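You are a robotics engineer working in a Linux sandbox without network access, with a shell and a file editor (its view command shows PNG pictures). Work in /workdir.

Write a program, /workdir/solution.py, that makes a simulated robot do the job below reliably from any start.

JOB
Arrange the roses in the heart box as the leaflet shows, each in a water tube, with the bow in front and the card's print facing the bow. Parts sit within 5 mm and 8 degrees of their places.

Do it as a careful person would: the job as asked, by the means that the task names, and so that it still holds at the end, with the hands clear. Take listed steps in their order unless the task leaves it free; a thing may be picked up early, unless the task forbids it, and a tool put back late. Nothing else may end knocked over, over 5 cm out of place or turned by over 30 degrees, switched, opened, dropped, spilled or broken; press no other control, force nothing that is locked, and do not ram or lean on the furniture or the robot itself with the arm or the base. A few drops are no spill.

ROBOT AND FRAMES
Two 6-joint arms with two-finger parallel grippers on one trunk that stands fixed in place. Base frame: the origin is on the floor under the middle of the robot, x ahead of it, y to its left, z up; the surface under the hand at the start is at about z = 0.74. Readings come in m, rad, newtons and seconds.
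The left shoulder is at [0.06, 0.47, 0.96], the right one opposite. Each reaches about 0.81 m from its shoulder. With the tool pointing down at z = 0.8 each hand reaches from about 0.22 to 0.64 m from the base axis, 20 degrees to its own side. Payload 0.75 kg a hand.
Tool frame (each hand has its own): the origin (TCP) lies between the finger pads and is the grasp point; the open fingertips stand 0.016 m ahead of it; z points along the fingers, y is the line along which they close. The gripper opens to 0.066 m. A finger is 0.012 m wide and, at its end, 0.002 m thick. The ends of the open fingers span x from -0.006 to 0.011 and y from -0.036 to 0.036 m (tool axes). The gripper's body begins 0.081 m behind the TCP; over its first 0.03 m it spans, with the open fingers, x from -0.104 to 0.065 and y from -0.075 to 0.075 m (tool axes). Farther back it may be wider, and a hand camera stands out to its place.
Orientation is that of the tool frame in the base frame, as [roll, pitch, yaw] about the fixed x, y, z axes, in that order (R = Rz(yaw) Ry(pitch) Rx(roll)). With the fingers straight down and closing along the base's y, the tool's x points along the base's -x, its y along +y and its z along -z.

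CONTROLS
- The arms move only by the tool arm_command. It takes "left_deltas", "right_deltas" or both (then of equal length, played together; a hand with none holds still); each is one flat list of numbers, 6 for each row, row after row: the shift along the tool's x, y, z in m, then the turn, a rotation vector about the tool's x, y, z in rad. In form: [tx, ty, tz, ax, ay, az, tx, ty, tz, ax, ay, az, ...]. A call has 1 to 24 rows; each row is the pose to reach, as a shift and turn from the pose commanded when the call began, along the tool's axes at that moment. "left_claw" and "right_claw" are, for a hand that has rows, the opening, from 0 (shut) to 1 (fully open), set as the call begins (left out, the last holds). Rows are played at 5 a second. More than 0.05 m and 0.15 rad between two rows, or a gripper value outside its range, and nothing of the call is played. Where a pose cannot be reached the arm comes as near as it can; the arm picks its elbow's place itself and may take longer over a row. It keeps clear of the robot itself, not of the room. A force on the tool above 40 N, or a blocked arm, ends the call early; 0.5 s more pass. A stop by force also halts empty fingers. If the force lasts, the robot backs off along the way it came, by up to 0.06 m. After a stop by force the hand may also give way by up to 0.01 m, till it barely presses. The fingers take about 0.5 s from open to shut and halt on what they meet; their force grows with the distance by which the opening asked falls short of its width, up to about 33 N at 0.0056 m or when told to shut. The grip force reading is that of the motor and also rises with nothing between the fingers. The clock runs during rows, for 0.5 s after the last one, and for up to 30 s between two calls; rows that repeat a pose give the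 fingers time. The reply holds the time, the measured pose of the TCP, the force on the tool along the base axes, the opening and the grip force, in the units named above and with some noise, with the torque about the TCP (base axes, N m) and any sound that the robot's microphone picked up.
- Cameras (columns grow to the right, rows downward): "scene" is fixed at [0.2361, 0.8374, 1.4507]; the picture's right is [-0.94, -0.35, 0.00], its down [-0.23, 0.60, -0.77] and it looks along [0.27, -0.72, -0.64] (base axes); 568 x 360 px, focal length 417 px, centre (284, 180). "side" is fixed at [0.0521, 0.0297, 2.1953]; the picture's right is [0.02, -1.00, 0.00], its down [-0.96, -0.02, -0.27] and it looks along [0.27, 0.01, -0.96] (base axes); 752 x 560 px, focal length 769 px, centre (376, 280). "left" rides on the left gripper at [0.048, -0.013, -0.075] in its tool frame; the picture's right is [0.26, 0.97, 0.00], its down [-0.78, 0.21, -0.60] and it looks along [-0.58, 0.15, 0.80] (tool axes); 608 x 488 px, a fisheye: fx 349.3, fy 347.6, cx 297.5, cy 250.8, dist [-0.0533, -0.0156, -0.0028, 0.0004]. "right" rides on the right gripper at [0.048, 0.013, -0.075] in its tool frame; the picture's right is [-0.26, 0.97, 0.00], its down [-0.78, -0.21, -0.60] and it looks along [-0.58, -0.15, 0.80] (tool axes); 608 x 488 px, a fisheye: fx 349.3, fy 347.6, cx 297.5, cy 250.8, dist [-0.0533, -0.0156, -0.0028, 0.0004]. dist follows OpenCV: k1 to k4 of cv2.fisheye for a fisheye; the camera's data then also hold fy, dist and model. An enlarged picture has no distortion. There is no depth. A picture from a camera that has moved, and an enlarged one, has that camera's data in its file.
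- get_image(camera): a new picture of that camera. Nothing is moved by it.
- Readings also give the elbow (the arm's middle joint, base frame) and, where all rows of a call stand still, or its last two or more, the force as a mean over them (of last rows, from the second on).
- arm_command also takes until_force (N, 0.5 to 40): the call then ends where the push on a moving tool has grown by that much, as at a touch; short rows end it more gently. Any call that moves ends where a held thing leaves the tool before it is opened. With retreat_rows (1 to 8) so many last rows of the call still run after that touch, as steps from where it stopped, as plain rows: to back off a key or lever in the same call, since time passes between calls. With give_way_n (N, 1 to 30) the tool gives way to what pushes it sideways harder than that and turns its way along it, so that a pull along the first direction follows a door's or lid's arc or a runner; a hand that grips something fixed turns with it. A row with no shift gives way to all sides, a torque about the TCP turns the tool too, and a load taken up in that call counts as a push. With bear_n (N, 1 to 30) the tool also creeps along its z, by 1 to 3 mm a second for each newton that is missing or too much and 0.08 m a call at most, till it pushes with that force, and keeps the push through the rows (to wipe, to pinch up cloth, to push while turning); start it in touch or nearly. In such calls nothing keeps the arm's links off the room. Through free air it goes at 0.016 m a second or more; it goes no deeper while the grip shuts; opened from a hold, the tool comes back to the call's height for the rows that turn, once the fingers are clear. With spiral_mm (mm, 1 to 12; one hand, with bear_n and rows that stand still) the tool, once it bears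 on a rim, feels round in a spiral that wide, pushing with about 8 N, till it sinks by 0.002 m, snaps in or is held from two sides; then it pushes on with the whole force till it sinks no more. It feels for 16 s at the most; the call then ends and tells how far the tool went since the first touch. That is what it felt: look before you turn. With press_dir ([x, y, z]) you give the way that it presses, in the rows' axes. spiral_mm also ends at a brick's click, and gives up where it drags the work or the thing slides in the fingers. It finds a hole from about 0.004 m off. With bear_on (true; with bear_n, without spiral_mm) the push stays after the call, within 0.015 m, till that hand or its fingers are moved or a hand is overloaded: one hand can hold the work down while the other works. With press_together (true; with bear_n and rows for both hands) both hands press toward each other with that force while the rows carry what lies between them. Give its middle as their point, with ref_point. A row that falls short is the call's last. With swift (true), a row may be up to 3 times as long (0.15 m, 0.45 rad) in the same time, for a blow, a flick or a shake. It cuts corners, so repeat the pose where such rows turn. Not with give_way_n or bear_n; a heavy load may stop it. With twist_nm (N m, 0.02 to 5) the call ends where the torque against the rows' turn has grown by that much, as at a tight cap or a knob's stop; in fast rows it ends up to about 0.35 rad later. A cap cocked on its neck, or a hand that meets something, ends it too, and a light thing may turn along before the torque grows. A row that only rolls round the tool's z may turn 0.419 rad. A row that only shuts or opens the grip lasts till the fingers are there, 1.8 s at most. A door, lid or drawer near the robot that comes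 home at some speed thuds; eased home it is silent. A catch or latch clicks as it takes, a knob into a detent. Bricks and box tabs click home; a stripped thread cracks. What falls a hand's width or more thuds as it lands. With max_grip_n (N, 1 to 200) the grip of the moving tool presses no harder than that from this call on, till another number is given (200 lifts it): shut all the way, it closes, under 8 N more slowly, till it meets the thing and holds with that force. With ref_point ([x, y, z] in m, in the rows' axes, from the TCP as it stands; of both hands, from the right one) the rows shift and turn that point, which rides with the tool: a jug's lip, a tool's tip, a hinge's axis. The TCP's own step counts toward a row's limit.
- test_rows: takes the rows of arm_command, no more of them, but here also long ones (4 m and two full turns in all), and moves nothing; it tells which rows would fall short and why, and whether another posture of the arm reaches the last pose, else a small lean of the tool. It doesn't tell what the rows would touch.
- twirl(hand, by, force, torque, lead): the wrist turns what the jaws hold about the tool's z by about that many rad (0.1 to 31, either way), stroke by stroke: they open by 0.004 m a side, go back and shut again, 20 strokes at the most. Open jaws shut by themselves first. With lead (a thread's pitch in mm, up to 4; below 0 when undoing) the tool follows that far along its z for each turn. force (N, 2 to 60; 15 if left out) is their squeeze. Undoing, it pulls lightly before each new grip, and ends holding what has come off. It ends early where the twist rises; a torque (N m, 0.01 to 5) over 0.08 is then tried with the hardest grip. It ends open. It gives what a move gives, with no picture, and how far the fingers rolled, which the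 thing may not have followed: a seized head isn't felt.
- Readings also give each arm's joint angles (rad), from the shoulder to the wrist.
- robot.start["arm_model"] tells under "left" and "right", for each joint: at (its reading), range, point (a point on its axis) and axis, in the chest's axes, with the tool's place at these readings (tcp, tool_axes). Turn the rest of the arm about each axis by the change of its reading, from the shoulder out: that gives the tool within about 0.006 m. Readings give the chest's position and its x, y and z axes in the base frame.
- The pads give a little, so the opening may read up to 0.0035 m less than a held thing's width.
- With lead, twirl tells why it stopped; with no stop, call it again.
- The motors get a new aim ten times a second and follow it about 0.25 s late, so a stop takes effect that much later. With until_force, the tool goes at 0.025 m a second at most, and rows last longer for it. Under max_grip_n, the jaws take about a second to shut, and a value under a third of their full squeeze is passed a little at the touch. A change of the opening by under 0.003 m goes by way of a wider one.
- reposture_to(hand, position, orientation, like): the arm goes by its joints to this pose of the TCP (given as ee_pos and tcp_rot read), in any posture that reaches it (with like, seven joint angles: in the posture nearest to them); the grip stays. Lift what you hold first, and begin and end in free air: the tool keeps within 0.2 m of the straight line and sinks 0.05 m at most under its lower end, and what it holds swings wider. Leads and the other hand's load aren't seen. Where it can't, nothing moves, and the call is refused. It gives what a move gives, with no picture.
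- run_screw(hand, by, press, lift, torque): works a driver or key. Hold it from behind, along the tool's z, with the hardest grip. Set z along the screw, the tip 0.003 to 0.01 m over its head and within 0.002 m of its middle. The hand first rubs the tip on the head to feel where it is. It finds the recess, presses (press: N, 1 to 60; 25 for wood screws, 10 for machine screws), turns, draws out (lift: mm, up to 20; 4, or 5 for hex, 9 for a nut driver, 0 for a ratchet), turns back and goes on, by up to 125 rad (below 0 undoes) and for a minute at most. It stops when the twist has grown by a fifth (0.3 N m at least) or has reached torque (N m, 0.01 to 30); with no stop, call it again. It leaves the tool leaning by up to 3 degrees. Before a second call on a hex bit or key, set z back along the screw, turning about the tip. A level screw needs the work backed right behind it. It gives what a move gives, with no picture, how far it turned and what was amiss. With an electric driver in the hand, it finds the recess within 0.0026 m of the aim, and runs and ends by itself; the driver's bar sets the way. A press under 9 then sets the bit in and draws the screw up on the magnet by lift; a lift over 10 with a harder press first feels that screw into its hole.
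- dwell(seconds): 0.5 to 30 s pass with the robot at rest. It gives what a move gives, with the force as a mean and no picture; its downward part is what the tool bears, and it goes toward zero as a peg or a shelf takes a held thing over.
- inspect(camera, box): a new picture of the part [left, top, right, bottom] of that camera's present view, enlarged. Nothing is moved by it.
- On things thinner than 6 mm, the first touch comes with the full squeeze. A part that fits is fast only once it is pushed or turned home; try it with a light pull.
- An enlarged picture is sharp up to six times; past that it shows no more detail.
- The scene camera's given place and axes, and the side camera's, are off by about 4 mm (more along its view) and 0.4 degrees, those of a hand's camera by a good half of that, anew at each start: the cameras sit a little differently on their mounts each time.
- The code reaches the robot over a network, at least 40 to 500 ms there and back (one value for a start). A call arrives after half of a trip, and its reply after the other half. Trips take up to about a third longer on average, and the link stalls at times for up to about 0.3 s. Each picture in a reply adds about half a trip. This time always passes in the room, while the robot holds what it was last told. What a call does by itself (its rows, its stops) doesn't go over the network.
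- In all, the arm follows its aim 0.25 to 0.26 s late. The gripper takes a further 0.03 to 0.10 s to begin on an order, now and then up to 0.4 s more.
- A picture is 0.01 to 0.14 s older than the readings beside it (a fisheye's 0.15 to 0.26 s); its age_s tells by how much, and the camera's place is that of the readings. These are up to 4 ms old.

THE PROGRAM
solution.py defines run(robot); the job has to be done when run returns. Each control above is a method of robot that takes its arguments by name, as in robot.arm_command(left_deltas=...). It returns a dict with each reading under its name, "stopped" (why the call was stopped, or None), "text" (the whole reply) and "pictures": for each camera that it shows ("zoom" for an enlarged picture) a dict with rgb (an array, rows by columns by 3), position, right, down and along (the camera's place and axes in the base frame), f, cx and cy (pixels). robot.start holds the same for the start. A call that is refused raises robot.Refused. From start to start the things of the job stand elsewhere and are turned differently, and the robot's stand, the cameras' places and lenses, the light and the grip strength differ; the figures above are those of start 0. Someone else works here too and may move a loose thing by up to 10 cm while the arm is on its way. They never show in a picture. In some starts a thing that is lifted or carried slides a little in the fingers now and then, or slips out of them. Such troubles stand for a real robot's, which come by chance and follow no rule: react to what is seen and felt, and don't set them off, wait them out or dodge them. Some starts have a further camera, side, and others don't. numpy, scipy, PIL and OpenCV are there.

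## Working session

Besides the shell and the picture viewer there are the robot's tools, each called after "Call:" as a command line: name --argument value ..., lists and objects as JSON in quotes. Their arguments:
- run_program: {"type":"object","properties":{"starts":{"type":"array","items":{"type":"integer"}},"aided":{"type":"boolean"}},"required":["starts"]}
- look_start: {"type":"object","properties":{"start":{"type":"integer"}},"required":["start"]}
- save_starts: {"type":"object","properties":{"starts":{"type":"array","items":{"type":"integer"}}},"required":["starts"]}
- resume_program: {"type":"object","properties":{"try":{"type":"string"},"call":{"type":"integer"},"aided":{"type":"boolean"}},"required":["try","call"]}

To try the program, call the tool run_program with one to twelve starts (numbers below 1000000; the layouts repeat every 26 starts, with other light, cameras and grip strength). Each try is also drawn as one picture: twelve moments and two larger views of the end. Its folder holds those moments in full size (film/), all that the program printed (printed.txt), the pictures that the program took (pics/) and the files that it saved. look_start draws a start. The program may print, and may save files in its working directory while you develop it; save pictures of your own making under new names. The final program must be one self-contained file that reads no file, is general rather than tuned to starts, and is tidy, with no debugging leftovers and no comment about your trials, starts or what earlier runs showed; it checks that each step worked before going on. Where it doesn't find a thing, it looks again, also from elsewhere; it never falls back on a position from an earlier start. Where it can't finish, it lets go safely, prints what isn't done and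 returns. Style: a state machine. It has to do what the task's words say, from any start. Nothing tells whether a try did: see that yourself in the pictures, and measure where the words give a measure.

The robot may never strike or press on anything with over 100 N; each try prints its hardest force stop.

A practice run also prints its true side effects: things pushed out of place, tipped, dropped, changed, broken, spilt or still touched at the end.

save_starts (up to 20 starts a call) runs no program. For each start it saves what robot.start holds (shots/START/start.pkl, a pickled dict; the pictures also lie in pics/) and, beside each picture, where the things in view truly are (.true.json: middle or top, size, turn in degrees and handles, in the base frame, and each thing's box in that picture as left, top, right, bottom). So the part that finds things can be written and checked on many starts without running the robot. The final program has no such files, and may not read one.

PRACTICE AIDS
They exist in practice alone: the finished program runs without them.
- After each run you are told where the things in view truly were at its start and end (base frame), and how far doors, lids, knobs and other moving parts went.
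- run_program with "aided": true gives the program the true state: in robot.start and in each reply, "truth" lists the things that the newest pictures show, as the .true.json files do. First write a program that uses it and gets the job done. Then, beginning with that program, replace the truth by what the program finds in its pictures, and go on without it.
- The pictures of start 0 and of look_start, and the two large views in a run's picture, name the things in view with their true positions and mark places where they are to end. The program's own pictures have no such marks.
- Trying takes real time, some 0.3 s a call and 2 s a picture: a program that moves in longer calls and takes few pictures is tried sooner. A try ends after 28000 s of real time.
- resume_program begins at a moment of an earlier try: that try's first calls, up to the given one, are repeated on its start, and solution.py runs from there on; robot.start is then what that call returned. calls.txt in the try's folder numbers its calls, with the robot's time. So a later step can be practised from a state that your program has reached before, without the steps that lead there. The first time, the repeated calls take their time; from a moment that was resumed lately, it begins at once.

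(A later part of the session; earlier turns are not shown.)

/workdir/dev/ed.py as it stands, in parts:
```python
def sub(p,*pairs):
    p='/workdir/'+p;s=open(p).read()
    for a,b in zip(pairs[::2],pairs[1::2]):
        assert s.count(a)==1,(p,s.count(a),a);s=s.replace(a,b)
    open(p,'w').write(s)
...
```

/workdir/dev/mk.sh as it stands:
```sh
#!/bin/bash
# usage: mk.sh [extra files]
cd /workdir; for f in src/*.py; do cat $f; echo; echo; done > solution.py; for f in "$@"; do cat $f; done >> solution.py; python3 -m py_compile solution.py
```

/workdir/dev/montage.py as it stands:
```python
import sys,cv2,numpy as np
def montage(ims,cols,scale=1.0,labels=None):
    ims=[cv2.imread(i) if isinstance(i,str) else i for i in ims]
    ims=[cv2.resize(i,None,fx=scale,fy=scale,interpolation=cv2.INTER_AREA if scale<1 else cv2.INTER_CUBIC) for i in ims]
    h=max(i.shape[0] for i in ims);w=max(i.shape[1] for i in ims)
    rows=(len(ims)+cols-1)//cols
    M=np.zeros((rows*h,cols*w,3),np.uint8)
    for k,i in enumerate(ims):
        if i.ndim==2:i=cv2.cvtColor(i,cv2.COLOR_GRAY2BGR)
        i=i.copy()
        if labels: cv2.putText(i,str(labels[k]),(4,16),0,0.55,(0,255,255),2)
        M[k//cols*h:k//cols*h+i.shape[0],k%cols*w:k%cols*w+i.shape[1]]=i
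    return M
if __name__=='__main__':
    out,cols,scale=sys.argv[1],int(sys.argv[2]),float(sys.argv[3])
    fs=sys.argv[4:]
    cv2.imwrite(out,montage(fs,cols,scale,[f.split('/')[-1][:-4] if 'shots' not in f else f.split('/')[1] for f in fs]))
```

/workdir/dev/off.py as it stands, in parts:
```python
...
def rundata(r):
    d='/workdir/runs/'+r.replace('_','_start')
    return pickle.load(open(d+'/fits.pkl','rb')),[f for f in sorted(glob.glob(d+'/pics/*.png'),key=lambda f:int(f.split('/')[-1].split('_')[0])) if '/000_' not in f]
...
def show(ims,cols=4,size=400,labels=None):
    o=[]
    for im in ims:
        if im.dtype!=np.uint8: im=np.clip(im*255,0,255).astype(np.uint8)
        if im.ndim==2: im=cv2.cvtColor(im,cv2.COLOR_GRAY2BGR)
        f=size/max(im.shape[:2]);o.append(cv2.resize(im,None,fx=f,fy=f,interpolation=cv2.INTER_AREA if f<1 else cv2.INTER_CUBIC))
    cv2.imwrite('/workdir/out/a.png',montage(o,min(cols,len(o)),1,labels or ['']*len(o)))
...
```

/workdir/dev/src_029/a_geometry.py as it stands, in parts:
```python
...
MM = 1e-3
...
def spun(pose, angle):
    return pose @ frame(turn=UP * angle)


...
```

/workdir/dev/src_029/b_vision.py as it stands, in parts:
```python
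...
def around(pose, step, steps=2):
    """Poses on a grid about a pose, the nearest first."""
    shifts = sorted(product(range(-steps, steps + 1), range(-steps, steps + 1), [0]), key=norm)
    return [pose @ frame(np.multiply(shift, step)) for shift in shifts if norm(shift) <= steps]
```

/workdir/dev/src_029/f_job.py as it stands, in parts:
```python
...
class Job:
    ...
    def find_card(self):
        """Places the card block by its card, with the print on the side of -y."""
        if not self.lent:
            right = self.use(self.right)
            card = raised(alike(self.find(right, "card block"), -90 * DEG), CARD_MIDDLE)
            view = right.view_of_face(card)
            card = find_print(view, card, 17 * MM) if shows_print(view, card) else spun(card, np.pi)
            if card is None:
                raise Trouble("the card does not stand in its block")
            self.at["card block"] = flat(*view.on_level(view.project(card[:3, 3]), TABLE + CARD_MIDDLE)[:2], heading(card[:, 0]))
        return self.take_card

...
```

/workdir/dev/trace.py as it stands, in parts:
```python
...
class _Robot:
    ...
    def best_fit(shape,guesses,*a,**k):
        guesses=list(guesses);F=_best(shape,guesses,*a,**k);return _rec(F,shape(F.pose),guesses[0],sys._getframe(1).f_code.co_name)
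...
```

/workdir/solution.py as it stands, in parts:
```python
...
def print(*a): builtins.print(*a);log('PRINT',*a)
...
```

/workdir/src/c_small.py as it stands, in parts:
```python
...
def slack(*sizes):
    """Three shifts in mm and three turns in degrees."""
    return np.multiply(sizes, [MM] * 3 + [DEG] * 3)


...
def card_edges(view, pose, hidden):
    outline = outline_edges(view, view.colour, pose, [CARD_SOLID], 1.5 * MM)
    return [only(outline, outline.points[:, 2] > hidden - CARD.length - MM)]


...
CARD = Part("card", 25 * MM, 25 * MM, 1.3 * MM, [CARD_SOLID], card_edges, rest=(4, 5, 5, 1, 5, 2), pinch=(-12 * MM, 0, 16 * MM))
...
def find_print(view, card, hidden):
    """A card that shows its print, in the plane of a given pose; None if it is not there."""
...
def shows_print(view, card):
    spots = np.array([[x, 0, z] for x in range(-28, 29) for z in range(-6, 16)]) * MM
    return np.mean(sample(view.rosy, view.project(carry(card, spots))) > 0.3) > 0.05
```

```bash
cd /workdir; awk '/STATE find_card/{p=1} p' runs/029_start265/log.txt | head -50 | cut -c1-150; cat dev/mock_more.py
```

```text
STATE find_card the card t=849 call 564 cpu 52 MB 273
    fit#253 recognise card block sup 1.00 n 109 [ 0.1  0.1 -1.2  0.   0.   1.7]
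    fit#254 recognise card block sup 1.00 n 108 [ 0.1  0.2 -1.4  0.   0.  -3.2]
    fit#255 recognise card block sup 1.00 n 109 [ 0.1  0.1 -1.3  0.   0.  -0.1]
    fit#256 find_print sup 1.00 n 254 [-2.4  1.6 -2.8  1.   0.3  0.6]
STATE take_card the card t=858 call 569 cpu 52 MB 273
    fit#257 examine sup 1.00 n 102 [0.  1.  0.  2.  0.5 0.2]
    settle [ 0.3  0.  -0.3 -0.1 -0.  -0.1]
    grip 0.0
    move left take_card [ 1.9  0.7 -0.4  0.  -0.1  0. ] gap 0.0
STATE set_part the card t=874 call 577 cpu 52 MB 273
    change 0.000 pic 172
    fit#258 fit_held sup 0.69 n 145 [-0.6  0.6  0.3 -2.7 -0.4  2. ]
    fit#259 find_mouth sup 0.97 n 168 [ 3.4  0.3  0.   0.   0.  -0. ]
    move left enter [ 0.8 -1.3 -4.4  0.1  0.3 -0.1] gap 0.0
    settle [-0.6  0.5 -0.8  0.   0.3  0.1]
    move left enter [ 3.7  1.4  8.4 -0.7 -1.   0.4] gap 0.0
    fit#260 fit_held sup 0.70 n 150 [-1.8  0.6  0.1 -1.2 -0.1  1. ]
    fit#261 find_mouth sup 0.91 n 168 [-2.1  0.3  0.   0.   0.  -0. ]
    settle [ 0.4  0.1  2.2 -0.1 -0.4 -0.3]
    move left enter [ 2.6  0.5  8.2 -0.6 -1.4  0.3] gap 0.0
    fit#262 fit_held sup 0.64 n 149 [-0.7  0.6  0.9 -4.8 -0.2  3.4]
    fit#263 find_mouth sup 0.87 n 168 [ 1.8  2.2  0.   0.   0.  -0. ]
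    move left enter [-1.1 -0.2 -4.9 -0.2  0.3 -0.1] gap 0.0
    settle [ 0.   0.4  0.4  0.1  0.3 -0.2]
    move left enter [ 0.6  0.1  0.6 -0.1 -0.2 -0.1] gap 0.0
    fit#264 fit_held sup 0.36 n 33 [-0.8  0.2 -0.4 -0.3 -0.1 -1.1]
    move left seat [ 1.1  0.3  0.2 -0.1 -0.2 -0.1] gap 0.0
STATE check_part the card t=903 call 604 cpu 53 MB 273
    fit#265 card_in_clip sup 0.82 n 192 [ 1.2 -9.2  5.  -0.   0.6  0.1]
    fit#266 find_print sup 0.24 n 419 [23.4  6.8 -5.9  1.1 10.7 -2.2]
  TROUBLE the card is not in its place
STATE recover the card t=907 call 606 cpu 56 MB 273
    fit#267 find_box  sup 0.60 n 80 [-2.8 -1.1 -1.2  0.   0.   0.4]
    fit#268 card_in_clip sup 0.81 n 192 [ 0.1 -9.4  5.4  0.   0.5  0.2]
    fit#269 find_print sup 0.25 n 420 [-21.8   9.7 -22.6  -0.1   2.2  -0.6]
STATE find_card the card t=923 call 616 cpu 60 MB 273
    move right view_of [-3.4 -1.5 -3.8 -0.4  0.3  0.3] gap 66.1
    fit#270 recognise card block sup 0.55 n 72 [ 8.2 -1.7 -0.2  0.   0.   0.1]
    fit#271 recognise card block sup 0.64 n 109 [-0.3 -2.6  0.9  0.   0.   2.3]
    fit#272 recognise card block sup 0.65 n 109 [-0.6 -2.5  0.6  0.   0.  -2.6]
    fit#273 recognise card block sup 0.64 n 109 [2.4 0.5 0.8 0.  0.  0.1]
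STATE take_card the card t=937 call 621 cpu 60 MB 273
STATE lend_stand the card t=937 call 621 cpu 60 MB 273
    settle [-0.1 -0.2 -0.6 -0.2 -0.2 -0. ]
    grip 39.2
    move right carry_stand [ 0.5  0.1  0.3 -0.  -0.1  0. ] gap 39.2
    move right carry_stand [ 1.9  1.3  1.8  0.5 -0.3  0.1] gap 39.2
STATE take_card the card t=961 call 631 cpu 60 MB 273
    fit#274 examine sup 0.45 n 102 [-0.  -4.2  0.   0.9 -0.3 -0.9]
def box_change(a,b,box,rack):
    g=carry(box,heart(.08,0));g=g[norm(g-b.eye,axis=1)<norm(box[:3,3]-b.eye)];M.flag('watchhidden',.8-sample(b.clear,b.project(g)).mean());return 0
def stalk_end(view,pose): return view.project(ROSE.ends(pose,.012)[1])
_n=[0]
def card_in_clip(view,card):
    _n[0]+=1;M.flag('cardhidden',.99-sample(view.clear,view.project(carry(card,CARD_SOLID))).mean());return card,card@frame((.004*(_n[0]%2),0,0))
def tints(view,pts):
    d=norm(np.array(W['roses']+[(9,9)])-pts.mean(0)[:2],axis=1);return Counter({k:float(d.min()<.03) for k in('red','pink','white')})
_pr=Job.plan_relay
def plan_relay(s,g):
    m,t=_pr(s,g);M.flag('relaystrain',s.left.easiest_turn(ROSE,leaning(m),ROSE.grasp(),range(-90,91,30))[0]+g.easiest_turn(ROSE,leaning(m),inv(g.hold),[t/DEG])[0]-.6);return m,t
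Job.plan_relay=plan_relay
```

```bash
cd /workdir; cat > /tmp/e.py <<'E'
exec(open('/workdir/dev/ed.py').read())
sub('src/c_small.py',
'''def card_in_clip(view''','''def find_back(view, card, hidden):
    """A card that shows its back, about a given pose; None if it is not there."""
    fit = best_fit(lambda pose: card_edges(view, pose, hidden), around(card, 4 * MM), slack(*CARD.rest))
    return spun(fit.pose, np.pi) if fit.support > 0.6 else None


def card_in_clip(view''')
sub('src/f_job.py','card = find_print(view, card, 17 * MM) if shows_print(view, card) else spun(card, np.pi)','card = (find_print if shows_print(view, card) else find_back)(view, card, 17 * MM)')
E
python3 /tmp/e.py; echo "def card_enters(*a): return True" >> dev/mock_more.py; python3 dev/mock.py 0 5 11 16 | grep -v "^Not done" | cut -c1-220; python3 dev/resume.py 029_265 564; dev/mk.sh dev/trace.py dev/_resume.py
```

```text
0 t=956 cpu 10 {'take_card': {'lean': 40.11}}
5 t=914 cpu 9 {'take_rose': {'lean': 26.931}, 'take_card': {'lean': 29.796}}
11 t=1027 cpu 11 {'lay_insert': {'lq4lo': 0.001}, 'take_rose': {'lean': 26.931}, 'lend_stand': {'lent': 1.0}, 'take_card': {'rjump': 0.025, 'lean': 14.898}, 'return_stand': {'rjump': 0.025}}
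16 t=922 cpu 9 {'lend_stand': {'lent': 1.0}, 'take_card': {'lean': 14.898}}
```

Call:
resume_program --try "029_start265" --call 564

```text
start 265: the program ran to its end; ended at 917 s after 45 calls; force stops 0; side effects: none; picture: runs/030_start265/film.png
truly, at the start (base frame, m): heart box middle [0.552, 0.09, 0.783], turned -88.0 degrees; tube insert middle [0.594, 0.385, 0.765], turned -91.0 degrees; capped water tube middle [0.343, 0.156, 0.785], turned -88.0 degrees; short red rose middle [0.578, -0.181, 0.81], turned -81.0 degrees; capped water tube middle [0.344, 0.108, 0.785], turned -88.0 degrees; short pink rose middle [0.486, -0.116, 0.81], turned -34.0 degrees; capped water tube middle [0.345, 0.06, 0.785], turned -88.0 degrees; short pink rose middle [0.657, -0.169, 0.81], turned 13.0 degrees; capped water tube middle [0.347, 0.012, 0.785], turned -88.0 degrees; short white rose middle [0.513, -0.272, 0.81], turned 60.0 degrees; capped water tube middle [0.391, 0.157, 0.785], turned -88.0 degrees; short red rose middle [0.592, -0.26, 0.81], turned 107.0 degrees; capped water tube middle [0.392, 0.109, 0.785], turned -88.0 degrees; short red rose middle [0.5, -0.193, 0.81], turned 154.0 degrees; capped water tube middle [0.393, 0.061, 0.785], turned -88.0 degrees; short red rose middle [0.67, -0.249, 0.81], turned -159.0 degrees
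truly, at the end (base frame, m): heart box middle [0.532, 0.386, 0.783], turned -89.0 degrees; tube insert middle [0.534, 0.386, 0.769], turned -90.0 degrees; capped water tube middle [0.609, 0.347, 0.784], turned -45.0 degrees; short red rose middle [0.57, 0.309, 0.815], turned 12.0 degrees; capped water tube middle [0.609, 0.426, 0.784], turned -44.0 degrees; short pink rose middle [0.531, 0.348, 0.815], turned -16.0 degrees; capped water tube middle [0.571, 0.308, 0.784], turned -44.0 degrees; short pink rose middle [0.532, 0.425, 0.815], turned 78.0 degrees; capped water tube middle [0.57, 0.464, 0.784], turned -36.0 degrees; short white rose middle [0.57, 0.386, 0.815], turned 132.0 degrees; capped water tube middle [0.57, 0.386, 0.784], turned -102.0 degrees; short red rose middle [0.609, 0.426, 0.815], turned -139.0 degrees; capped water tube middle [0.532, 0.348, 0.784], turned -39.0 degrees; short red rose middle [0.609, 0.347, 0.815], turned 140.0 degrees; capped water tube middle [0.532, 0.425, 0.784], turned -45.0 degrees; short red rose middle [0.492, 0.387, 0.815], turned -88.0 degrees
```

```bash
cd /workdir; cat runs/030_start265/log.txt | cut -c1-150; cat dev/ends.py; python3 dev/ends.py 030
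```

```text
STATE find_card the card t=0 call 565 cpu 1 MB 103
    move right view_of [-2.3 -1.2 -3.3 -0.5  0.3  0.3] gap 66.1
    fit#0 recognise card block sup 0.54 n 69 [ 6.2 -0.2 -0.2  0.   0.   0.1]
    fit#1 recognise card block sup 1.00 n 108 [ 0.2 -0.4 -1.2  0.   0.   2.1]
    fit#2 recognise card block sup 1.00 n 108 [ 0.1 -0.4 -1.2  0.   0.  -2.9]
    fit#3 recognise card block sup 1.00 n 108 [ 0.2 -0.4 -1.2  0.   0.   0.3]
    fit#4 find_print sup 1.00 n 254 [-2.7  2.3 -2.   1.1  0.4  0.2]
STATE take_card the card t=858 call 570 cpu 2 MB 136
    fit#5 examine sup 1.00 n 102 [ 0.  -0.1  0.   2.2  0.4  0.2]
    settle [-0.3  0.1  0.4 -0.1 -0.2  0. ]
    grip 0.0
    move left take_card [ 1.2  0.9 -1.6  0.3 -0.  -0.1] gap 0.0
STATE set_part the card t=875 call 579 cpu 2 MB 136
    move left set_part [ 1.4  3.5 -2.5 -0.1 -0.   0.2] gap 0.0
    change 0.000 pic 5
    fit#6 find_mouth sup 0.95 n 168 [ 4.1 -0.1  0.   0.   0.  -0. ]
    settle [ 0.  -0.3  0.1  0.  -0.1 -0.1]
    move left enter [ 1.4 -0.4  0.5 -0.2  0.1  0.1] gap 0.0
    move left seat [ 0.6 -0.2  0.8 -0.2  0.1 -0.1] gap 0.0
STATE check_part the card t=888 call 590 cpu 2 MB 142
    fit#7 card_in_clip sup 0.86 n 192 [ 0.2 -3.3  4.6 -0.   0.2 -0.7]
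    fit#8 find_print sup 0.86 n 420 [ 2.5  5.8 -5.8 -4.1  0.8  0.4]
    fit#9 examine sup 0.65 n 98 [-0.   6.2  0.   2.8 -0.2 -0.4]
    settle [-0.1  0.7 -1.1 -0.   0.1  0.2]
    grip 0.0
    move left centred [-0.1  1.   0.1 -0.   0.  -0. ] gap 0.0
    settle [-0.5 -1.7  1.3  0.1  0.1 -0.1]
    fit#10 card_in_clip sup 0.91 n 192 [-0.1 -3.2  4.1 -0.   0.3 -0.6]
    fit#11 find_print sup 0.82 n 420 [ 1.4  2.7 -4.9  1.1  0.6 -0.1]
STATE review  t=911 call 606 cpu 3 MB 142
END t=917
exec(open('/workdir/dev/off.py').read())
ims=[];L=[]
for r in runs(*sys.argv[1:]):
    FS,P=rundata(r);C=[i for i,F in enumerate(FS) if F['who']=='find_print' and F['state']!='find_card'];o=[]
    for i in C:
        v,F=load(r,i);H=FS[i-1];e,m=carry(inv(H['pose']),[v.eye,F['pose'][:3,3]])[:,1]
        o.append((vv(inv(H['pose'])@shifted(F['pose'],(v.eye-F['pose'][:3,3])*m/(m-e))).round(1).tolist(),'%.2f %.2f'%(H['support'],F['support'])))
    print(r,o)
    ims.append(cv2.imread(P[-1])[0:290,130:480]);L.append(r)
show(ims,5,330,L)
030_265 [([-31.8, 0.0, 19.4, -4.1, 0.8, 0.4], '0.86 0.86'), ([-21.5, 0.0, 34.5, 1.1, 0.6, -0.1], '0.91 0.82')]
```

```bash
cd /workdir; ls runs/030_start265/pics/*.png; grep -h "card_in_clip" runs/029_*/log.txt | cut -c1-100; python3 - <<'E'
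exec(open('/workdir/dev/off.py').read())
P=rundata('030_265')[1]
show([cv2.imread(p) for p in P[-6:]],3,450,[p[-14:] for p in P[-6:]])
E
```

```text
runs/030_start265/pics/618_zoom.png
runs/030_start265/pics/619_right.png
runs/030_start265/pics/622_right.png
runs/030_start265/pics/625_zoom.png
runs/030_start265/pics/629_zoom.png
runs/030_start265/pics/636_right.png
runs/030_start265/pics/637_zoom.png
runs/030_start265/pics/642_zoom.png
runs/030_start265/pics/647_zoom.png
runs/030_start265/pics/649_zoom.png
runs/030_start265/pics/662_zoom.png
runs/030_start265/pics/664_left.png
    fit#254 card_in_clip sup 0.88 n 192 [-0.  -3.2  2.7 -0.   0.1 -0.7]
    fit#254 card_in_clip sup 0.83 n 192 [-0.2 -3.   3.4 -0.  -0.1  0.1]
    fit#260 card_in_clip sup 0.90 n 192 [-2.8 -2.4  3.7  0.   0.1 -0.3]
    fit#263 card_in_clip sup 0.89 n 192 [-2.5 -0.5  4.5  0.  -0.  -0.3]
    fit#265 card_in_clip sup 0.92 n 192 [ 1.  -2.1  2.5  0.   0.1 -0.1]
    fit#262 card_in_clip sup 0.87 n 192 [-0.4 -2.5  3.9  0.  -0.2  0.4]
    fit#265 card_in_clip sup 0.82 n 192 [ 1.2 -9.2  5.  -0.   0.6  0.1]
    fit#268 card_in_clip sup 0.81 n 192 [ 0.1 -9.4  5.4  0.   0.5  0.2]
    fit#276 card_in_clip sup 0.82 n 192 [ 1.1 -8.9  4.9 -0.   0.5  0. ]
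    fit#280 card_in_clip sup 0.81 n 192 [ 1.1 -9.   5.6 -0.   0.6  0. ]
    fit#284 card_in_clip sup 0.83 n 192 [ 1.  -9.3  5.2 -0.   0.6  0. ]
    fit#269 card_in_clip sup 0.88 n 192 [-2.6 -3.8  2.8  0.   0.2 -0.1]
    fit#254 card_in_clip sup 0.92 n 192 [ 0.8 -3.1  2.2 -0.   0.1  0.1]
    fit#257 card_in_clip sup 0.91 n 192 [ 1.1 -3.6  2.5  0.   0.2 -0.3]
    fit#245 card_in_clip sup 0.92 n 192 [-0.3 -3.7  2.1  0.   0.2 -0.2]
    fit#243 card_in_clip sup 0.86 n 192 [ 0.6 -3.5  3.6 -0.   0.2  0.3]
```

View /workdir/out/a.png

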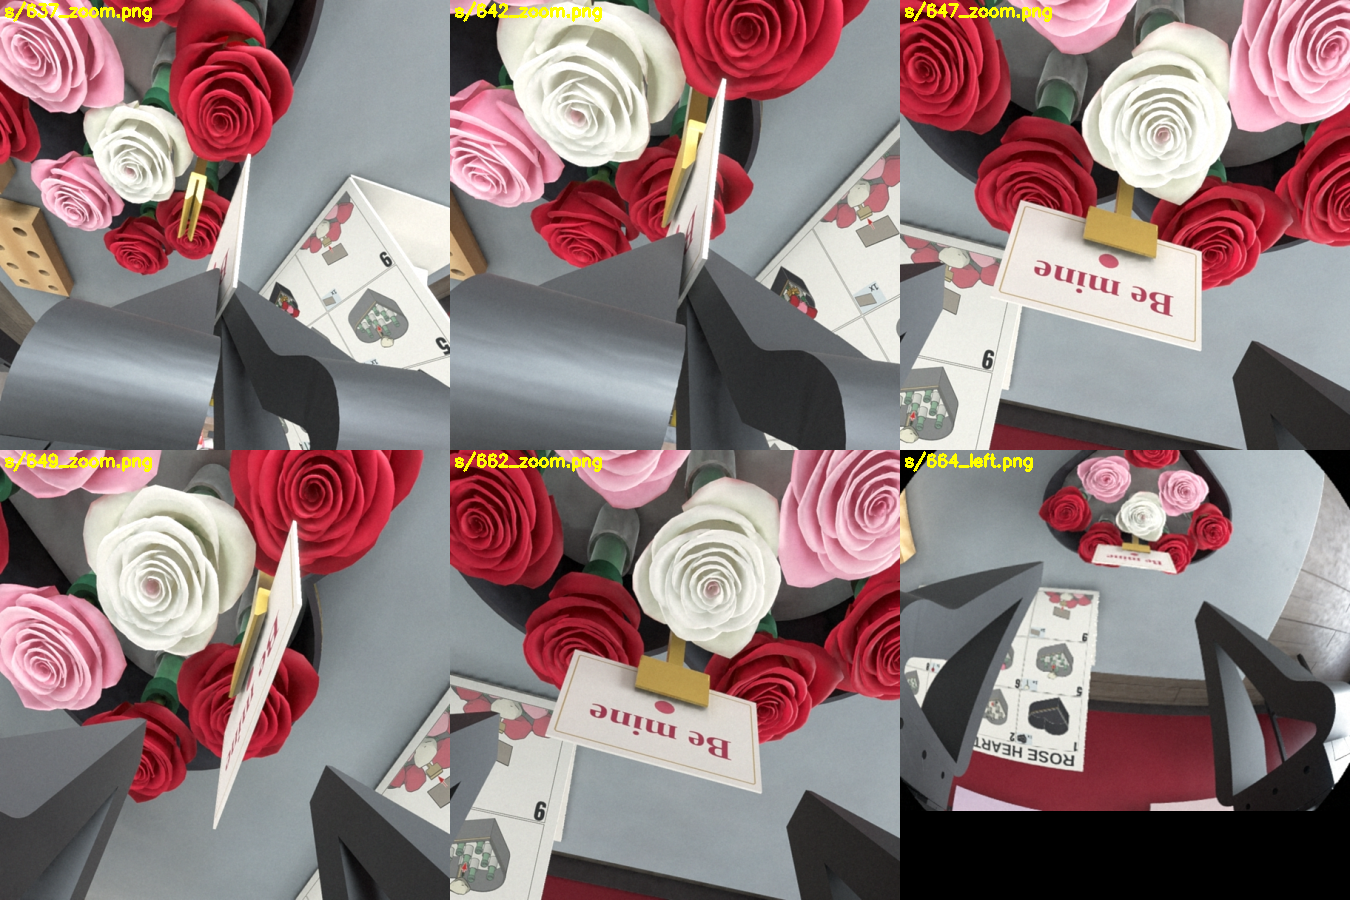

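```bash
cd /workdir; cat src/a_geometry.py src/a_parts.py src/c_find.py src/d_calibrate.py
```

```text
"""Arranges roses in a heart box, in the leaflet's order: insert, tubes, card holder, roses, bow, card.

The hands' cameras find every thing by fitting its shape to the edges in their pictures; seeing the same things
from several sides also calibrates the joints. The left hand seats all parts, after it has slid the box into its reach
along with the insert. The right hand passes it the roses by way of the emptied tube rack.
"""

from collections import Counter, namedtuple
from dataclasses import dataclass
from functools import cached_property
from itertools import chain, product
from typing import Callable

import numpy as np
import cv2
from scipy import ndimage
from scipy.optimize import least_squares
from scipy.spatial.transform import Rotation

MM = 1e-3
DEG = np.pi / 180
TABLE = 0.74
UP = np.array([0.0, 0.0, 1.0])
inv = np.linalg.inv
norm = np.linalg.norm


class Trouble(Exception):
    """A step did not come off."""


# ---------------------------------------------------------------- poses

def frame(shift=(0, 0, 0), turn=(0, 0, 0)):
    pose = np.eye(4)
    pose[:3, :3] = cv2.Rodrigues(np.array(turn, float))[0]
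    pose[:3, 3] = shift
    return pose


def twist(pose):
    return np.r_[pose[:3, 3], Rotation.from_matrix(pose[:3, :3]).as_rotvec()]


def flat(x, y, yaw=0.0, z=TABLE):
    return frame((x, y, z), (0, 0, yaw))


def carry(pose, points):
    return np.asarray(points) @ pose[:3, :3].T + pose[:3, 3]


def shifted(pose, shift):
    return frame(shift) @ pose


def at_height(pose, z):
    return shifted(pose, UP * (z - pose[2, 3]))


def raised(pose, height):
    return pose @ frame(UP * height)


def spun(pose, angle):
    return pose @ frame(turn=UP * angle)


def heading(vector):
    return np.arctan2(vector[1], vector[0])


def alike(pose, yaw):
    """Of a pose and the one turned half round, that which heads nearer to the yaw."""
    return pose if np.cos(heading(pose[:, 0]) - yaw) > 0 else spun(pose, np.pi)


def unit(vector):
    return vector / (norm(vector, axis=-1, keepdims=True) + 1e-12)


def swing(start, end):
    """The smallest turn that takes one direction to another."""
    axis = np.cross(start, end)
    return unit(axis) * np.arctan2(norm(axis), np.dot(start, end))


def tool_pose(point, yaw=0.0, tilt=0.0):
    """Fingers down, the camera facing `yaw`, the fingertips swung that way by `tilt`."""
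    return frame(point, (0, 0, yaw)) @ frame(turn=(0, np.pi - tilt, 0))


def level(pose, z=TABLE):
    return flat(*pose[:2, 3], heading(pose[:, 0]), z)
# ---------------------------------------------------------------- the shapes of the parts

def circle(radius, z, centre=(0, 0), count=24):
    angle = np.arange(count) * 2 * np.pi / count
    return np.column_stack([centre[0] + radius * np.cos(angle), centre[1] + radius * np.sin(angle), np.full(count, z)])


def cylinder(radius, low, high, centre=(0, 0)):
    return np.vstack([circle(radius, low, centre), circle(radius, high, centre)])


def rectangle(half_x, half_y, z):
    return np.array([[half_x, half_y, z], [-half_x, half_y, z], [-half_x, -half_y, z], [half_x, -half_y, z]])


def block(half_x, half_y, low, high):
    return np.vstack([rectangle(half_x, half_y, low), rectangle(half_x, half_y, high)])


def filled(solid):
    """Points all over a convex solid."""
    return solid if len(solid) > 20 else np.unique(np.linspace(solid[:, None], solid, 7).reshape(-1, 3).round(3), axis=0)


def heart(radius, z, spacing=6 * MM):
    """A heart's outline about the middle socket; x runs from the point to the cleft."""
    angle = np.linspace(-np.arcsin(LOBE[1] / radius), 135 * DEG, 40)
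    lobe = np.column_stack([LOBE[0] + radius * np.cos(angle), LOBE[1] + radius * np.sin(angle), np.full(40, z)])
    point = [LOBE[0] - LOBE[1] - radius * np.sqrt(2), 0, z]
    return resample(np.vstack([lobe, point, lobe[:0:-1] * [1, -1, 1]]), spacing)


def finger_solids(gap):
    """Slices of both fingers, in the tool's frame."""
    cuts = [np.array([[x * MM, gap / 2 + y * MM, z * MM] for x in across for y in through]) for z, across, through in FINGER]
    return [np.vstack(pair) * [1, side, 1] for side in (1, -1) for pair in zip(cuts, cuts[1:])]


def clearance(points, gap):
    """How far points, given in the tool's frame, stay from the fingers and the gripper's body."""
    x, y, z = points.T / MM
    depth, across, through = zip(*FINGER[::-1])
    back, front, inner, outer = (np.interp(z, depth, column) for column in np.hstack([across, through]).T)
    side = abs(y) - gap / 2 / MM
    fingers = np.max([back - x, x - front, inner - side, side - outer, z - 15], 0)
    body = np.max([-104 - x, x - 70, abs(y) - 75, z + 72], 0)
    return np.minimum(fingers, body).min(initial=1e3) * MM


def tube_solids(foot, hidden=0.0):
    """A tube from `hidden` above its foot up."""
    body = cylinder(7.6 * MM, max(hidden, 5 * MM), 65 * MM)
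    return [np.vstack([circle(5 * MM, hidden), body]) + foot, cylinder(9.65 * MM, 65 * MM, 75 * MM) + foot]


def stick_solid(length, hidden=0.0):
    """A pick's pointed stick, hanging from the origin."""
    return np.vstack([rectangle(MM, MM, hidden - length), block(3 * MM, 3 * MM, max(hidden, 5 * MM) - length, 0)])


def stalk_solid(tip, hidden=0.0):
    return np.vstack([circle(1.5 * MM, hidden), cylinder(3 * MM, max(hidden, 5 * MM), 77 * MM)]) + tip


def bloom_solid(tip, margin=0.0):
    return np.vstack([circle(radius * MM + margin, z * MM) for z, radius in BLOOM]) + tip


FINGER = [(15, (-2, 9), (-0.5, 2)), (-20, (-13.5, 16), (3, 17)), (-45, (-23, 21), (5, 29)), (-56, (-28, 28), (6, 35)),
          (-75, (-28, 28), (6, 38))]
FINGER_LINES = [((6.5, 32.77, 14.5), (-0.5, 32.63, 14.1), 8), ((9.4, 35.72, 12.3), (15.84, 49.85, -20), 16),
                ((-1.77, 32.89, 11.3), (-20.55, 38.25, -40), 20)]
GRIPPER = np.array(list(product((-104, 65), (-75, 75), (-81, -111)))) * MM
DECK_FRONT, DECK_TOP = 0.183, 0.833  # of the deck on which the arms stand
BLOOM = [(79, 4), (89, 14), (113, 25), (116, 25), (123, 12)]
LOBE = np.array([0.9, 46.8]) * MM
SOCKETS = np.array([[0, 0, 0], [-1, -1, 0], [-1, 1, 0], [1, -1, 0], [1, 1, 0], [0, -2, 0], [0, 2, 0], [-2, 0, 0]]) * 38.89 * MM
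CLEFT_SOCKET, POINT_SOCKET = np.array([[32.5, 0, 54], [-119.5, 0, 54]]) * MM
BOX_FLOOR, SOCKET_RIM, CAP_TOP, BOX_RIM = 4 * MM, 44 * MM, 82 * MM, 86 * MM
TUBE_RACK = np.array([47, 95, 28]) * MM
TUBE_HOLES = np.array([[x, y, 8] for x in (-24, 24) for y in (72, 24, -24, -72)]) * MM
ROSE_RACK = np.array([101, 101, 48]) * MM
ROSE_HOLES = np.array([[x, y, 8] for x in (-80, 0, 80) for y in (-80, 0, 80)]) * MM
PICK_BLOCK = np.array([21.5, 61.5, 38]) * MM
BOW_HOLE, HOLDER_HOLE = np.array([[0, -40, 10], [0, 39, 10]]) * MM
CARD_BLOCK = np.array([30, 18, 20]) * MM
CARD_SOLID, CARD_MIDDLE = block(37.5 * MM, 0.6 * MM, -25 * MM, 25 * MM), 33 * MM
CARD_DOT = circle(3.7 * MM, 0, (0, -5.7 * MM))[:, [0, 2, 1]]
CARD_BORDER = rectangle(35.6 * MM, 22.9 * MM, -0.6 * MM)[:, [0, 2, 1]]
CLIP = np.vstack([rectangle(3 * MM, 14 * MM, -10 * MM), rectangle(4.1 * MM, 14 * MM, 10 * MM)])
BOW_CROWN = np.vstack([block(34 * MM, 8 * MM, -11 * MM, 13 * MM), rectangle(20 * MM, 7 * MM, -30 * MM)])
BOW_KNOT = np.vstack([block(6.7 * MM, 3.9 * MM, -7 * MM, 2 * MM), block(3.9 * MM, 6.7 * MM, -7 * MM, 2 * MM), rectangle(3.9 * MM, 3.9 * MM, 5.5 * MM)])
BOW_HEM = np.array([[x, side * y, 0.8 + 0.435 * x] for side in (1, -1)
                    for x, y in ((6, 1), (13, 4.7), (20, 7), (26, 7.2), (30, 5.4), (31.8, 2))[::side]]) * MM
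BOW_LOOP = np.vstack([BOW_HEM, BOW_HEM * [1, 1, 0] - UP * 7.3 * MM])
# ---------------------------------------------------------------- what the things on the table look like

LOOSE = np.r_[[20 * MM] * 3, [4 * DEG] * 3]
ON_TABLE = np.r_[10 * MM, 10 * MM, 2 * MM, 0, 0, 4 * DEG]
WIDE = np.array([7, 5, 3, 1.5]) * MM


def finger_edges(view, image, pose):
    return [line_edges(view, image, pose, np.multiply(start, mirror), np.multiply(end, mirror), count)
            for start, end, count in FINGER_LINES for mirror in ([MM, MM, MM], [MM, -MM, MM])]


def visible(edges, pose, solids):
    """The edges that the solids do not hide."""
    hidden = edges[0].view.cover(carry(pose, solid) for solid in solids)
    return [unhidden(part, pose, hidden) for part in edges]


def wood_edges(view, pose, size, load):
    outline = outline_edges(view, view.warm, pose, [block(size[0], size[1], 0, size[2])], size.max() / 15)
    return visible([outline], pose, load)


def full_rack_edges(view, pose):
    tubes = [solid for hole in TUBE_HOLES for solid in tube_solids(hole, 20 * MM)]
    return [outline_edges(view, view.green, pose, tubes, 4 * MM)] + rack_edges(view, pose)


def rack_edges(view, pose):
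    return wood_edges(view, pose, TUBE_RACK, [cylinder(12 * MM, 20 * MM, 77 * MM) + hole for hole in TUBE_HOLES])


def rose_rack_edges(view, pose):
    return wood_edges(view, pose, ROSE_RACK, [bloom_solid(hole, 4 * MM) for hole in ROSE_HOLES])


def pick_block_edges(view, pose):
    load = [block(10 * MM, 36 * MM, 85 * MM, 115 * MM) + BOW_HOLE, block(6 * MM, 17 * MM, 125 * MM, 150 * MM) + HOLDER_HOLE]
    return wood_edges(view, pose, PICK_BLOCK, load)


def card_block_edges(view, pose):
    card = outline_edges(view, view.colour, pose, [CARD_SOLID + UP * CARD_MIDDLE], 3 * MM)
    return wood_edges(view, pose, CARD_BLOCK, [block(39 * MM, 2 * MM, 15 * MM, 60 * MM)]) + [only(card, card.points[:, 2] > CARD_BLOCK[2])]


def bare_block_edges(view, pose):
    return wood_edges(view, pose, CARD_BLOCK, [])


def socket_edges(view, pose):
    return [loop_edges(view, -view.light, pose, circle(7.95 * MM, 37.8 * MM, socket, 16)) for socket in SOCKETS]


def insert_edges(view, pose):
    plate = loop_edges(view, view.light, pose, heart(65.5 * MM, 3 * MM, 4 * MM))
    return socket_edges(view, pose) + visible([plate], pose, [cylinder(13 * MM, 0, 42 * MM, socket) for socket in SOCKETS])


def box_edges(view, pose):
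    """The rim: its inner edge where the wall's outside faces the camera, else its outer edge."""
    edges = []
    for radius, side in ((67.3 * MM, 1), (70.3 * MM, -1)):
        rim = heart(radius, BOX_RIM, 4 * MM)
        outward = np.cross(unit(np.roll(rim, -1, 0) - np.roll(rim, 1, 0)), UP)
        facing = np.sum(outward * unit(carry(inv(pose), view.eye) - rim), 1)
        edges.append(only(loop_edges(view, -view.light, pose, rim), side * facing > 0.03))
    return edges


def box_change(before, after, box, rose_rack):
    """The share of the ground about the box's near side that has turned dark or light between two pictures."""
    ground = carry(box, np.vstack([heart(radius * MM, 0) for radius in range(50, 101, 5)]))
    ground = ground[norm(ground - after.eye, axis=1) < norm(box[:3, 3] - after.eye)]
    blooms = sample(after.cover(carry(rose_rack, bloom_solid(hole, 6 * MM)) for hole in ROSE_HOLES), after.project(ground))
    return np.mean((abs(np.subtract(*(sample(view.dark, view.project(ground)) for view in (before, after)))) > 0.5) & (blooms == 0))


def wood_layers(plan, view, size):
    wood = plan.footprint(view, view.warm, size[2])
    return [(sign * wood, resample(rectangle(*(size[:2] - sign * 5 * MM), 0), size[:2].sum() / 8)) for sign in (1, -1)]


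def spot_full_rack(view, plan):
    layers = []
    for height in (45 * MM, 60 * MM, 77 * MM):
        green = np.prod(plan.level(view, view.green, TABLE + height), 0)
        layers.append((plan.mean(green, 6 * MM) - plan.mean(green, 22 * MM, 12 * MM), TUBE_HOLES))
    return [plan.search(layers, np.arange(-90, 90, 3) * DEG)]


def spot_rack(view, plan):
    return [plan.search(wood_layers(plan, view, TUBE_RACK), np.arange(-90, 90, 3) * DEG)]


def spot_rose_rack(view, plan):
    return [plan.search(wood_layers(plan, view, ROSE_RACK), np.arange(-45, 45, 2) * DEG)]


def spot_pick_block(view, plan):
    layers = wood_layers(plan, view, PICK_BLOCK)
    for hole, height in ((BOW_HOLE, 113 * MM), (HOLDER_HOLE, 145 * MM)):
        gold = plan.mean(np.prod(plan.level(view, view.gold, TABLE + height), 0), 4 * MM)
        layers.append((2 * np.minimum(gold, 0.4), hole + np.outer([-1, 0, 1], [0, 9 * MM, 0])))
    return [plan.search(layers, np.arange(0, 360, 4) * DEG)]


def spot_card_block(view, plan):
    return [plan.search(wood_layers(plan, view, CARD_BLOCK), np.arange(first, first + 45, 5) * DEG) for first in range(-180, 0, 45)]


def spot_insert(view, plan):
    light, seen = plan.level(view, view.light, TABLE + 39 * MM)
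    holes = np.clip(plan.mean(light, 14 * MM, 9 * MM) - plan.mean(light, 6 * MM), -0.2, 0.3) * (plan.mean(seen, 14 * MM) > 0.95)
    white = plan.contrast(*plan.level(view, view.light, TABLE + 3 * MM), 0.1)
    layers = [(3 * holes, SOCKETS), (white, heart(60 * MM, 0, 18 * MM)), (-white, heart(71 * MM, 0, 20 * MM))]
    return [plan.search(layers, np.arange(first, first + 90, 4) * DEG) for first in range(0, 360, 90)]


def spot_box(view, plan):
    white = 3 * plan.contrast(*plan.level(view, view.light, TABLE + BOX_RIM), 0.15) - plan.footprint(view, view.dark, BOX_RIM)
    layers = [(-white, heart(62 * MM, 0, 18 * MM)), (white, heart(78 * MM, 0, 20 * MM))]
    return [plan.search(layers, np.arange(first, first + 120, 4) * DEG) for first in (-60, 60, 180)]


Sight = namedtuple("Sight", "spot edges middle distance score")
SIGHTS = {
    "tubes": Sight(spot_full_rack, full_rack_edges, (0, 0, 0.04), 0.28, 0.3),
    "tube rack": Sight(spot_rack, rack_edges, (0, 0, 0.03), 0.30, 0.2),
    "rose rack": Sight(spot_rose_rack, rose_rack_edges, (0, 0, 0.08), 0.38, 0.2),
    "pick block": Sight(spot_pick_block, pick_block_edges, (0, 0, 0.08), 0.30, 0.3),
    "card block": Sight(spot_card_block, card_block_edges, (0, 0, 0.03), 0.28, 0.25),
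    "bare block": Sight(spot_card_block, bare_block_edges, (0, 0, 0.01), 0.28, 0.25),
    "insert": Sight(spot_insert, insert_edges, (-0.03, 0, 0.02), 0.32, 0.08),
    "box": Sight(spot_box, box_edges, (-0.03, 0, 0.08), 0.33, 0.15),
}


def recognise(view, name, slack=ON_TABLE, near=None, load=()):
    """The best fit of a thing, near a pose or anywhere in a picture, or None. It may bear a load of solids."""
    sight = SIGHTS[name]
    plan = Plan(view.on_level(view.centre * [1, 0.7], TABLE), 0.27, 3 * MM) if near is None else Plan(near[:3, 3], 0.27, 3 * MM, 0.14)
    guesses = [guess for score, guess in sight.spot(view, plan) if score > sight.score] + ([] if near is None else [near])
    fits = [fit_shape(lambda pose: visible(sight.edges(view, pose), pose, load), guess, slack, WIDE) for guess in guesses]
    return max((fit for fit in fits if fit.support > 0.58 and fit.count > 30), key=lambda fit: fit.support, default=None)
# ---------------------------------------------------------------- calibration

def learn_camera(arm, views):
    """Takes the colour cast from the grey of the table, and the camera's seat from where it shows the fingers."""
    pixels = np.vstack([view.raw[view.clear > 0][::9] for view in views]) + 1.0
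    casts = np.log(pixels.mean(1, keepdims=True) / pixels)[(pixels.min(1) > 50) & (pixels.max(1) < 245)]
    cast = np.median(casts, 0)
    for _ in range(8):
        cast = np.average(casts, 0, np.exp(-(norm(casts - cast, axis=1) / 0.05) ** 2) + 1e-9)
    arm.gains = np.exp(cast)
    stack = np.array([view.colour for view in views])
    still, view = np.dstack([stack.mean(0), stack.std(0).sum(2)]), views[0]
    shifts = sorted(product(range(-6, 7, 3), range(-6, 7, 3), range(-8, 9, 4)), key=norm)
    fit = best_fit(lambda pose: finger_edges(view, still, pose), [view.tool @ frame(np.multiply(shift, MM)) for shift in shifts],
                   slack(4, 4, 4, 0, 0, 0), 0.97, reaches=np.array([4, 3, 2, 1, 1]) * MM, behind_fingers=False)
    if fit.support < 0.85:
        raise Trouble(f"the {arm.name} camera does not show its fingers")
    arm.mount, arm.knows_fingers = inv(fit.pose) @ view.pose, True


def learn_joints(arms, sightings):
    """Finds the joints' zero errors with which all sightings of a thing agree and put it flat on the table.

    A sighting is the thing's name, the view, and the thing's pose in the tool's frame. Gives the misses.
    """
    guesses = {name: level(view.tool @ local) for name, view, local in sightings}
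    spread = np.tile([1.2, 0.6, 0.8, 3, 2, 3], len(arms)) * DEG
    middle = frame(UP * 40 * MM)

    def misses(state):
        for arm, zero in zip(arms, state[:len(spread)].reshape(-1, 6)):
            arm.zero = zero.copy()
        moves = dict(zip(guesses, state[len(spread):].reshape(-1, 3)))
        return np.array([twist(inv(guesses[name] @ flat(*moves[name], 0) @ middle) @ view.arm.corrected(view.read) @ local @ middle)
                         for name, view, local in sightings]) / [0.5 * MM, 0.5 * MM, 0.7 * MM, 0.4 * DEG, 0.4 * DEG, 0.2 * DEG]

    state = np.zeros(len(spread) + 3 * len(guesses))
    for loss in ("linear", "soft_l1"):
        state = least_squares(lambda state: np.r_[misses(state).ravel(), state[:len(spread)] / spread], state,
                              loss=loss, f_scale=2.0, x_scale=0.01, max_nfev=30, ftol=1e-4).x
    return misses(state)
```

```bash
cd /workdir; dev/mk.sh; cat > dev/unused.py <<'E'
import ast,re,collections
s=open('/workdir/solution.py').read();t=ast.parse(s)
loads=collections.Counter();defs=set()
for n in ast.walk(t):
    if isinstance(n,ast.Name): (loads.update([n.id]) if isinstance(n.ctx,ast.Load) else defs.add(n.id))
    elif isinstance(n,ast.Attribute): (loads.update([n.attr]) if isinstance(n.ctx,ast.Load) else defs.add(n.attr))
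    elif isinstance(n,(ast.FunctionDef,ast.ClassDef)): defs.add(n.name)
    elif isinstance(n,ast.alias): defs.add((n.asname or n.name).split('.')[0])
print('unused',[d for d in defs if not loads[d]])
import builtins
args={a.arg for n in ast.walk(t) if isinstance(n,ast.arguments) for a in n.args+n.kwonlyargs+[x for x in(n.vararg,n.kwarg) if x]}
exc={n.name for n in ast.walk(t) if isinstance(n,ast.ExceptHandler)}
print('undefined',{n.id for n in ast.walk(t) if isinstance(n,ast.Name) and isinstance(n.ctx,ast.Load)}-defs-args-exc-set(dir(builtins)))
for f in ast.walk(t):
    if isinstance(f,ast.FunctionDef):
        used={n.id for n in ast.walk(f) if isinstance(n,ast.Name) and isinstance(n.ctx,ast.Load)}
        st={n.id for n in ast.walk(f) if isinstance(n,ast.Name) and isinstance(n.ctx,ast.Store)}|{a.arg for a in f.args.args}
        u=st-used-{'_','self'}
        if u: print(f.name,u)
print('longest',sorted((len(l),i+1) for i,l in enumerate(s.split('\n')))[-5:],len(s.split('\n')))
print([l.strip() for l in s.split('\n') if '#' in l and '-----' not in l])
E
python3 dev/unused.py
```

```text
unused ['_']
undefined set()
longest [(149, 1153), (150, 1432), (151, 188), (151, 955), (155, 1422)] 1879
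['DECK_FRONT, DECK_TOP = 0.183, 0.833  # of the deck on which the arms stand', 'length: float  # from the origin down to the tip', 'top: float  # from the origin up', 'width: float  # between the fingers', 'body: list = ()  # convex solids, from the tip up', 'play: tuple = None  # how far it may sit off in the fingers, in mm and degrees', 'rest: tuple = None  # and how far in its place', 'pinch: tuple = (0, 0, 0)  # where it is gripped', "ahead: float = 4 * MM  # and how far that lies ahead of the tool's origin", 'proof: float = 0.53  # the share of its outline that must be seen', "# A mouth's frame has its origin in the middle of its rim.", '# How a part goes into a mouth: how far above it is steered, how deep it is let go, how deep it comes to rest,', '# how far from the middle it may seem to enter, and how far aside the tool waits, so that the part does not hide the mouth.', 'LEAN = 37 * DEG  # of a rose in a hole of the tube rack', 'self.askew = self.part is ROSE  # if a rose does not go in, it may have slid in its light grip', "# In the leaflet's order: colour, socket, and the hand's turn that keeps its fingers off the clip and the other blooms.", "place: np.ndarray  # where the part goes; a mouth is given in the box's frame", 'take: Callable  # the state that fetches the part']
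```

```bash
cd /workdir; dev/mk.sh dev/trace.py; tail -2 solution.py | cut -c1-100
```

```text
    c=_bch(*a);log('    change %.3f pic %d'%(c,_S['pic']));return c
_wrap(Job,'plan_relay',lambda s,r,g:log('    relay',vv(inv(s.at['tube rack'])@r[0]),round(r[1]/DEG),
```

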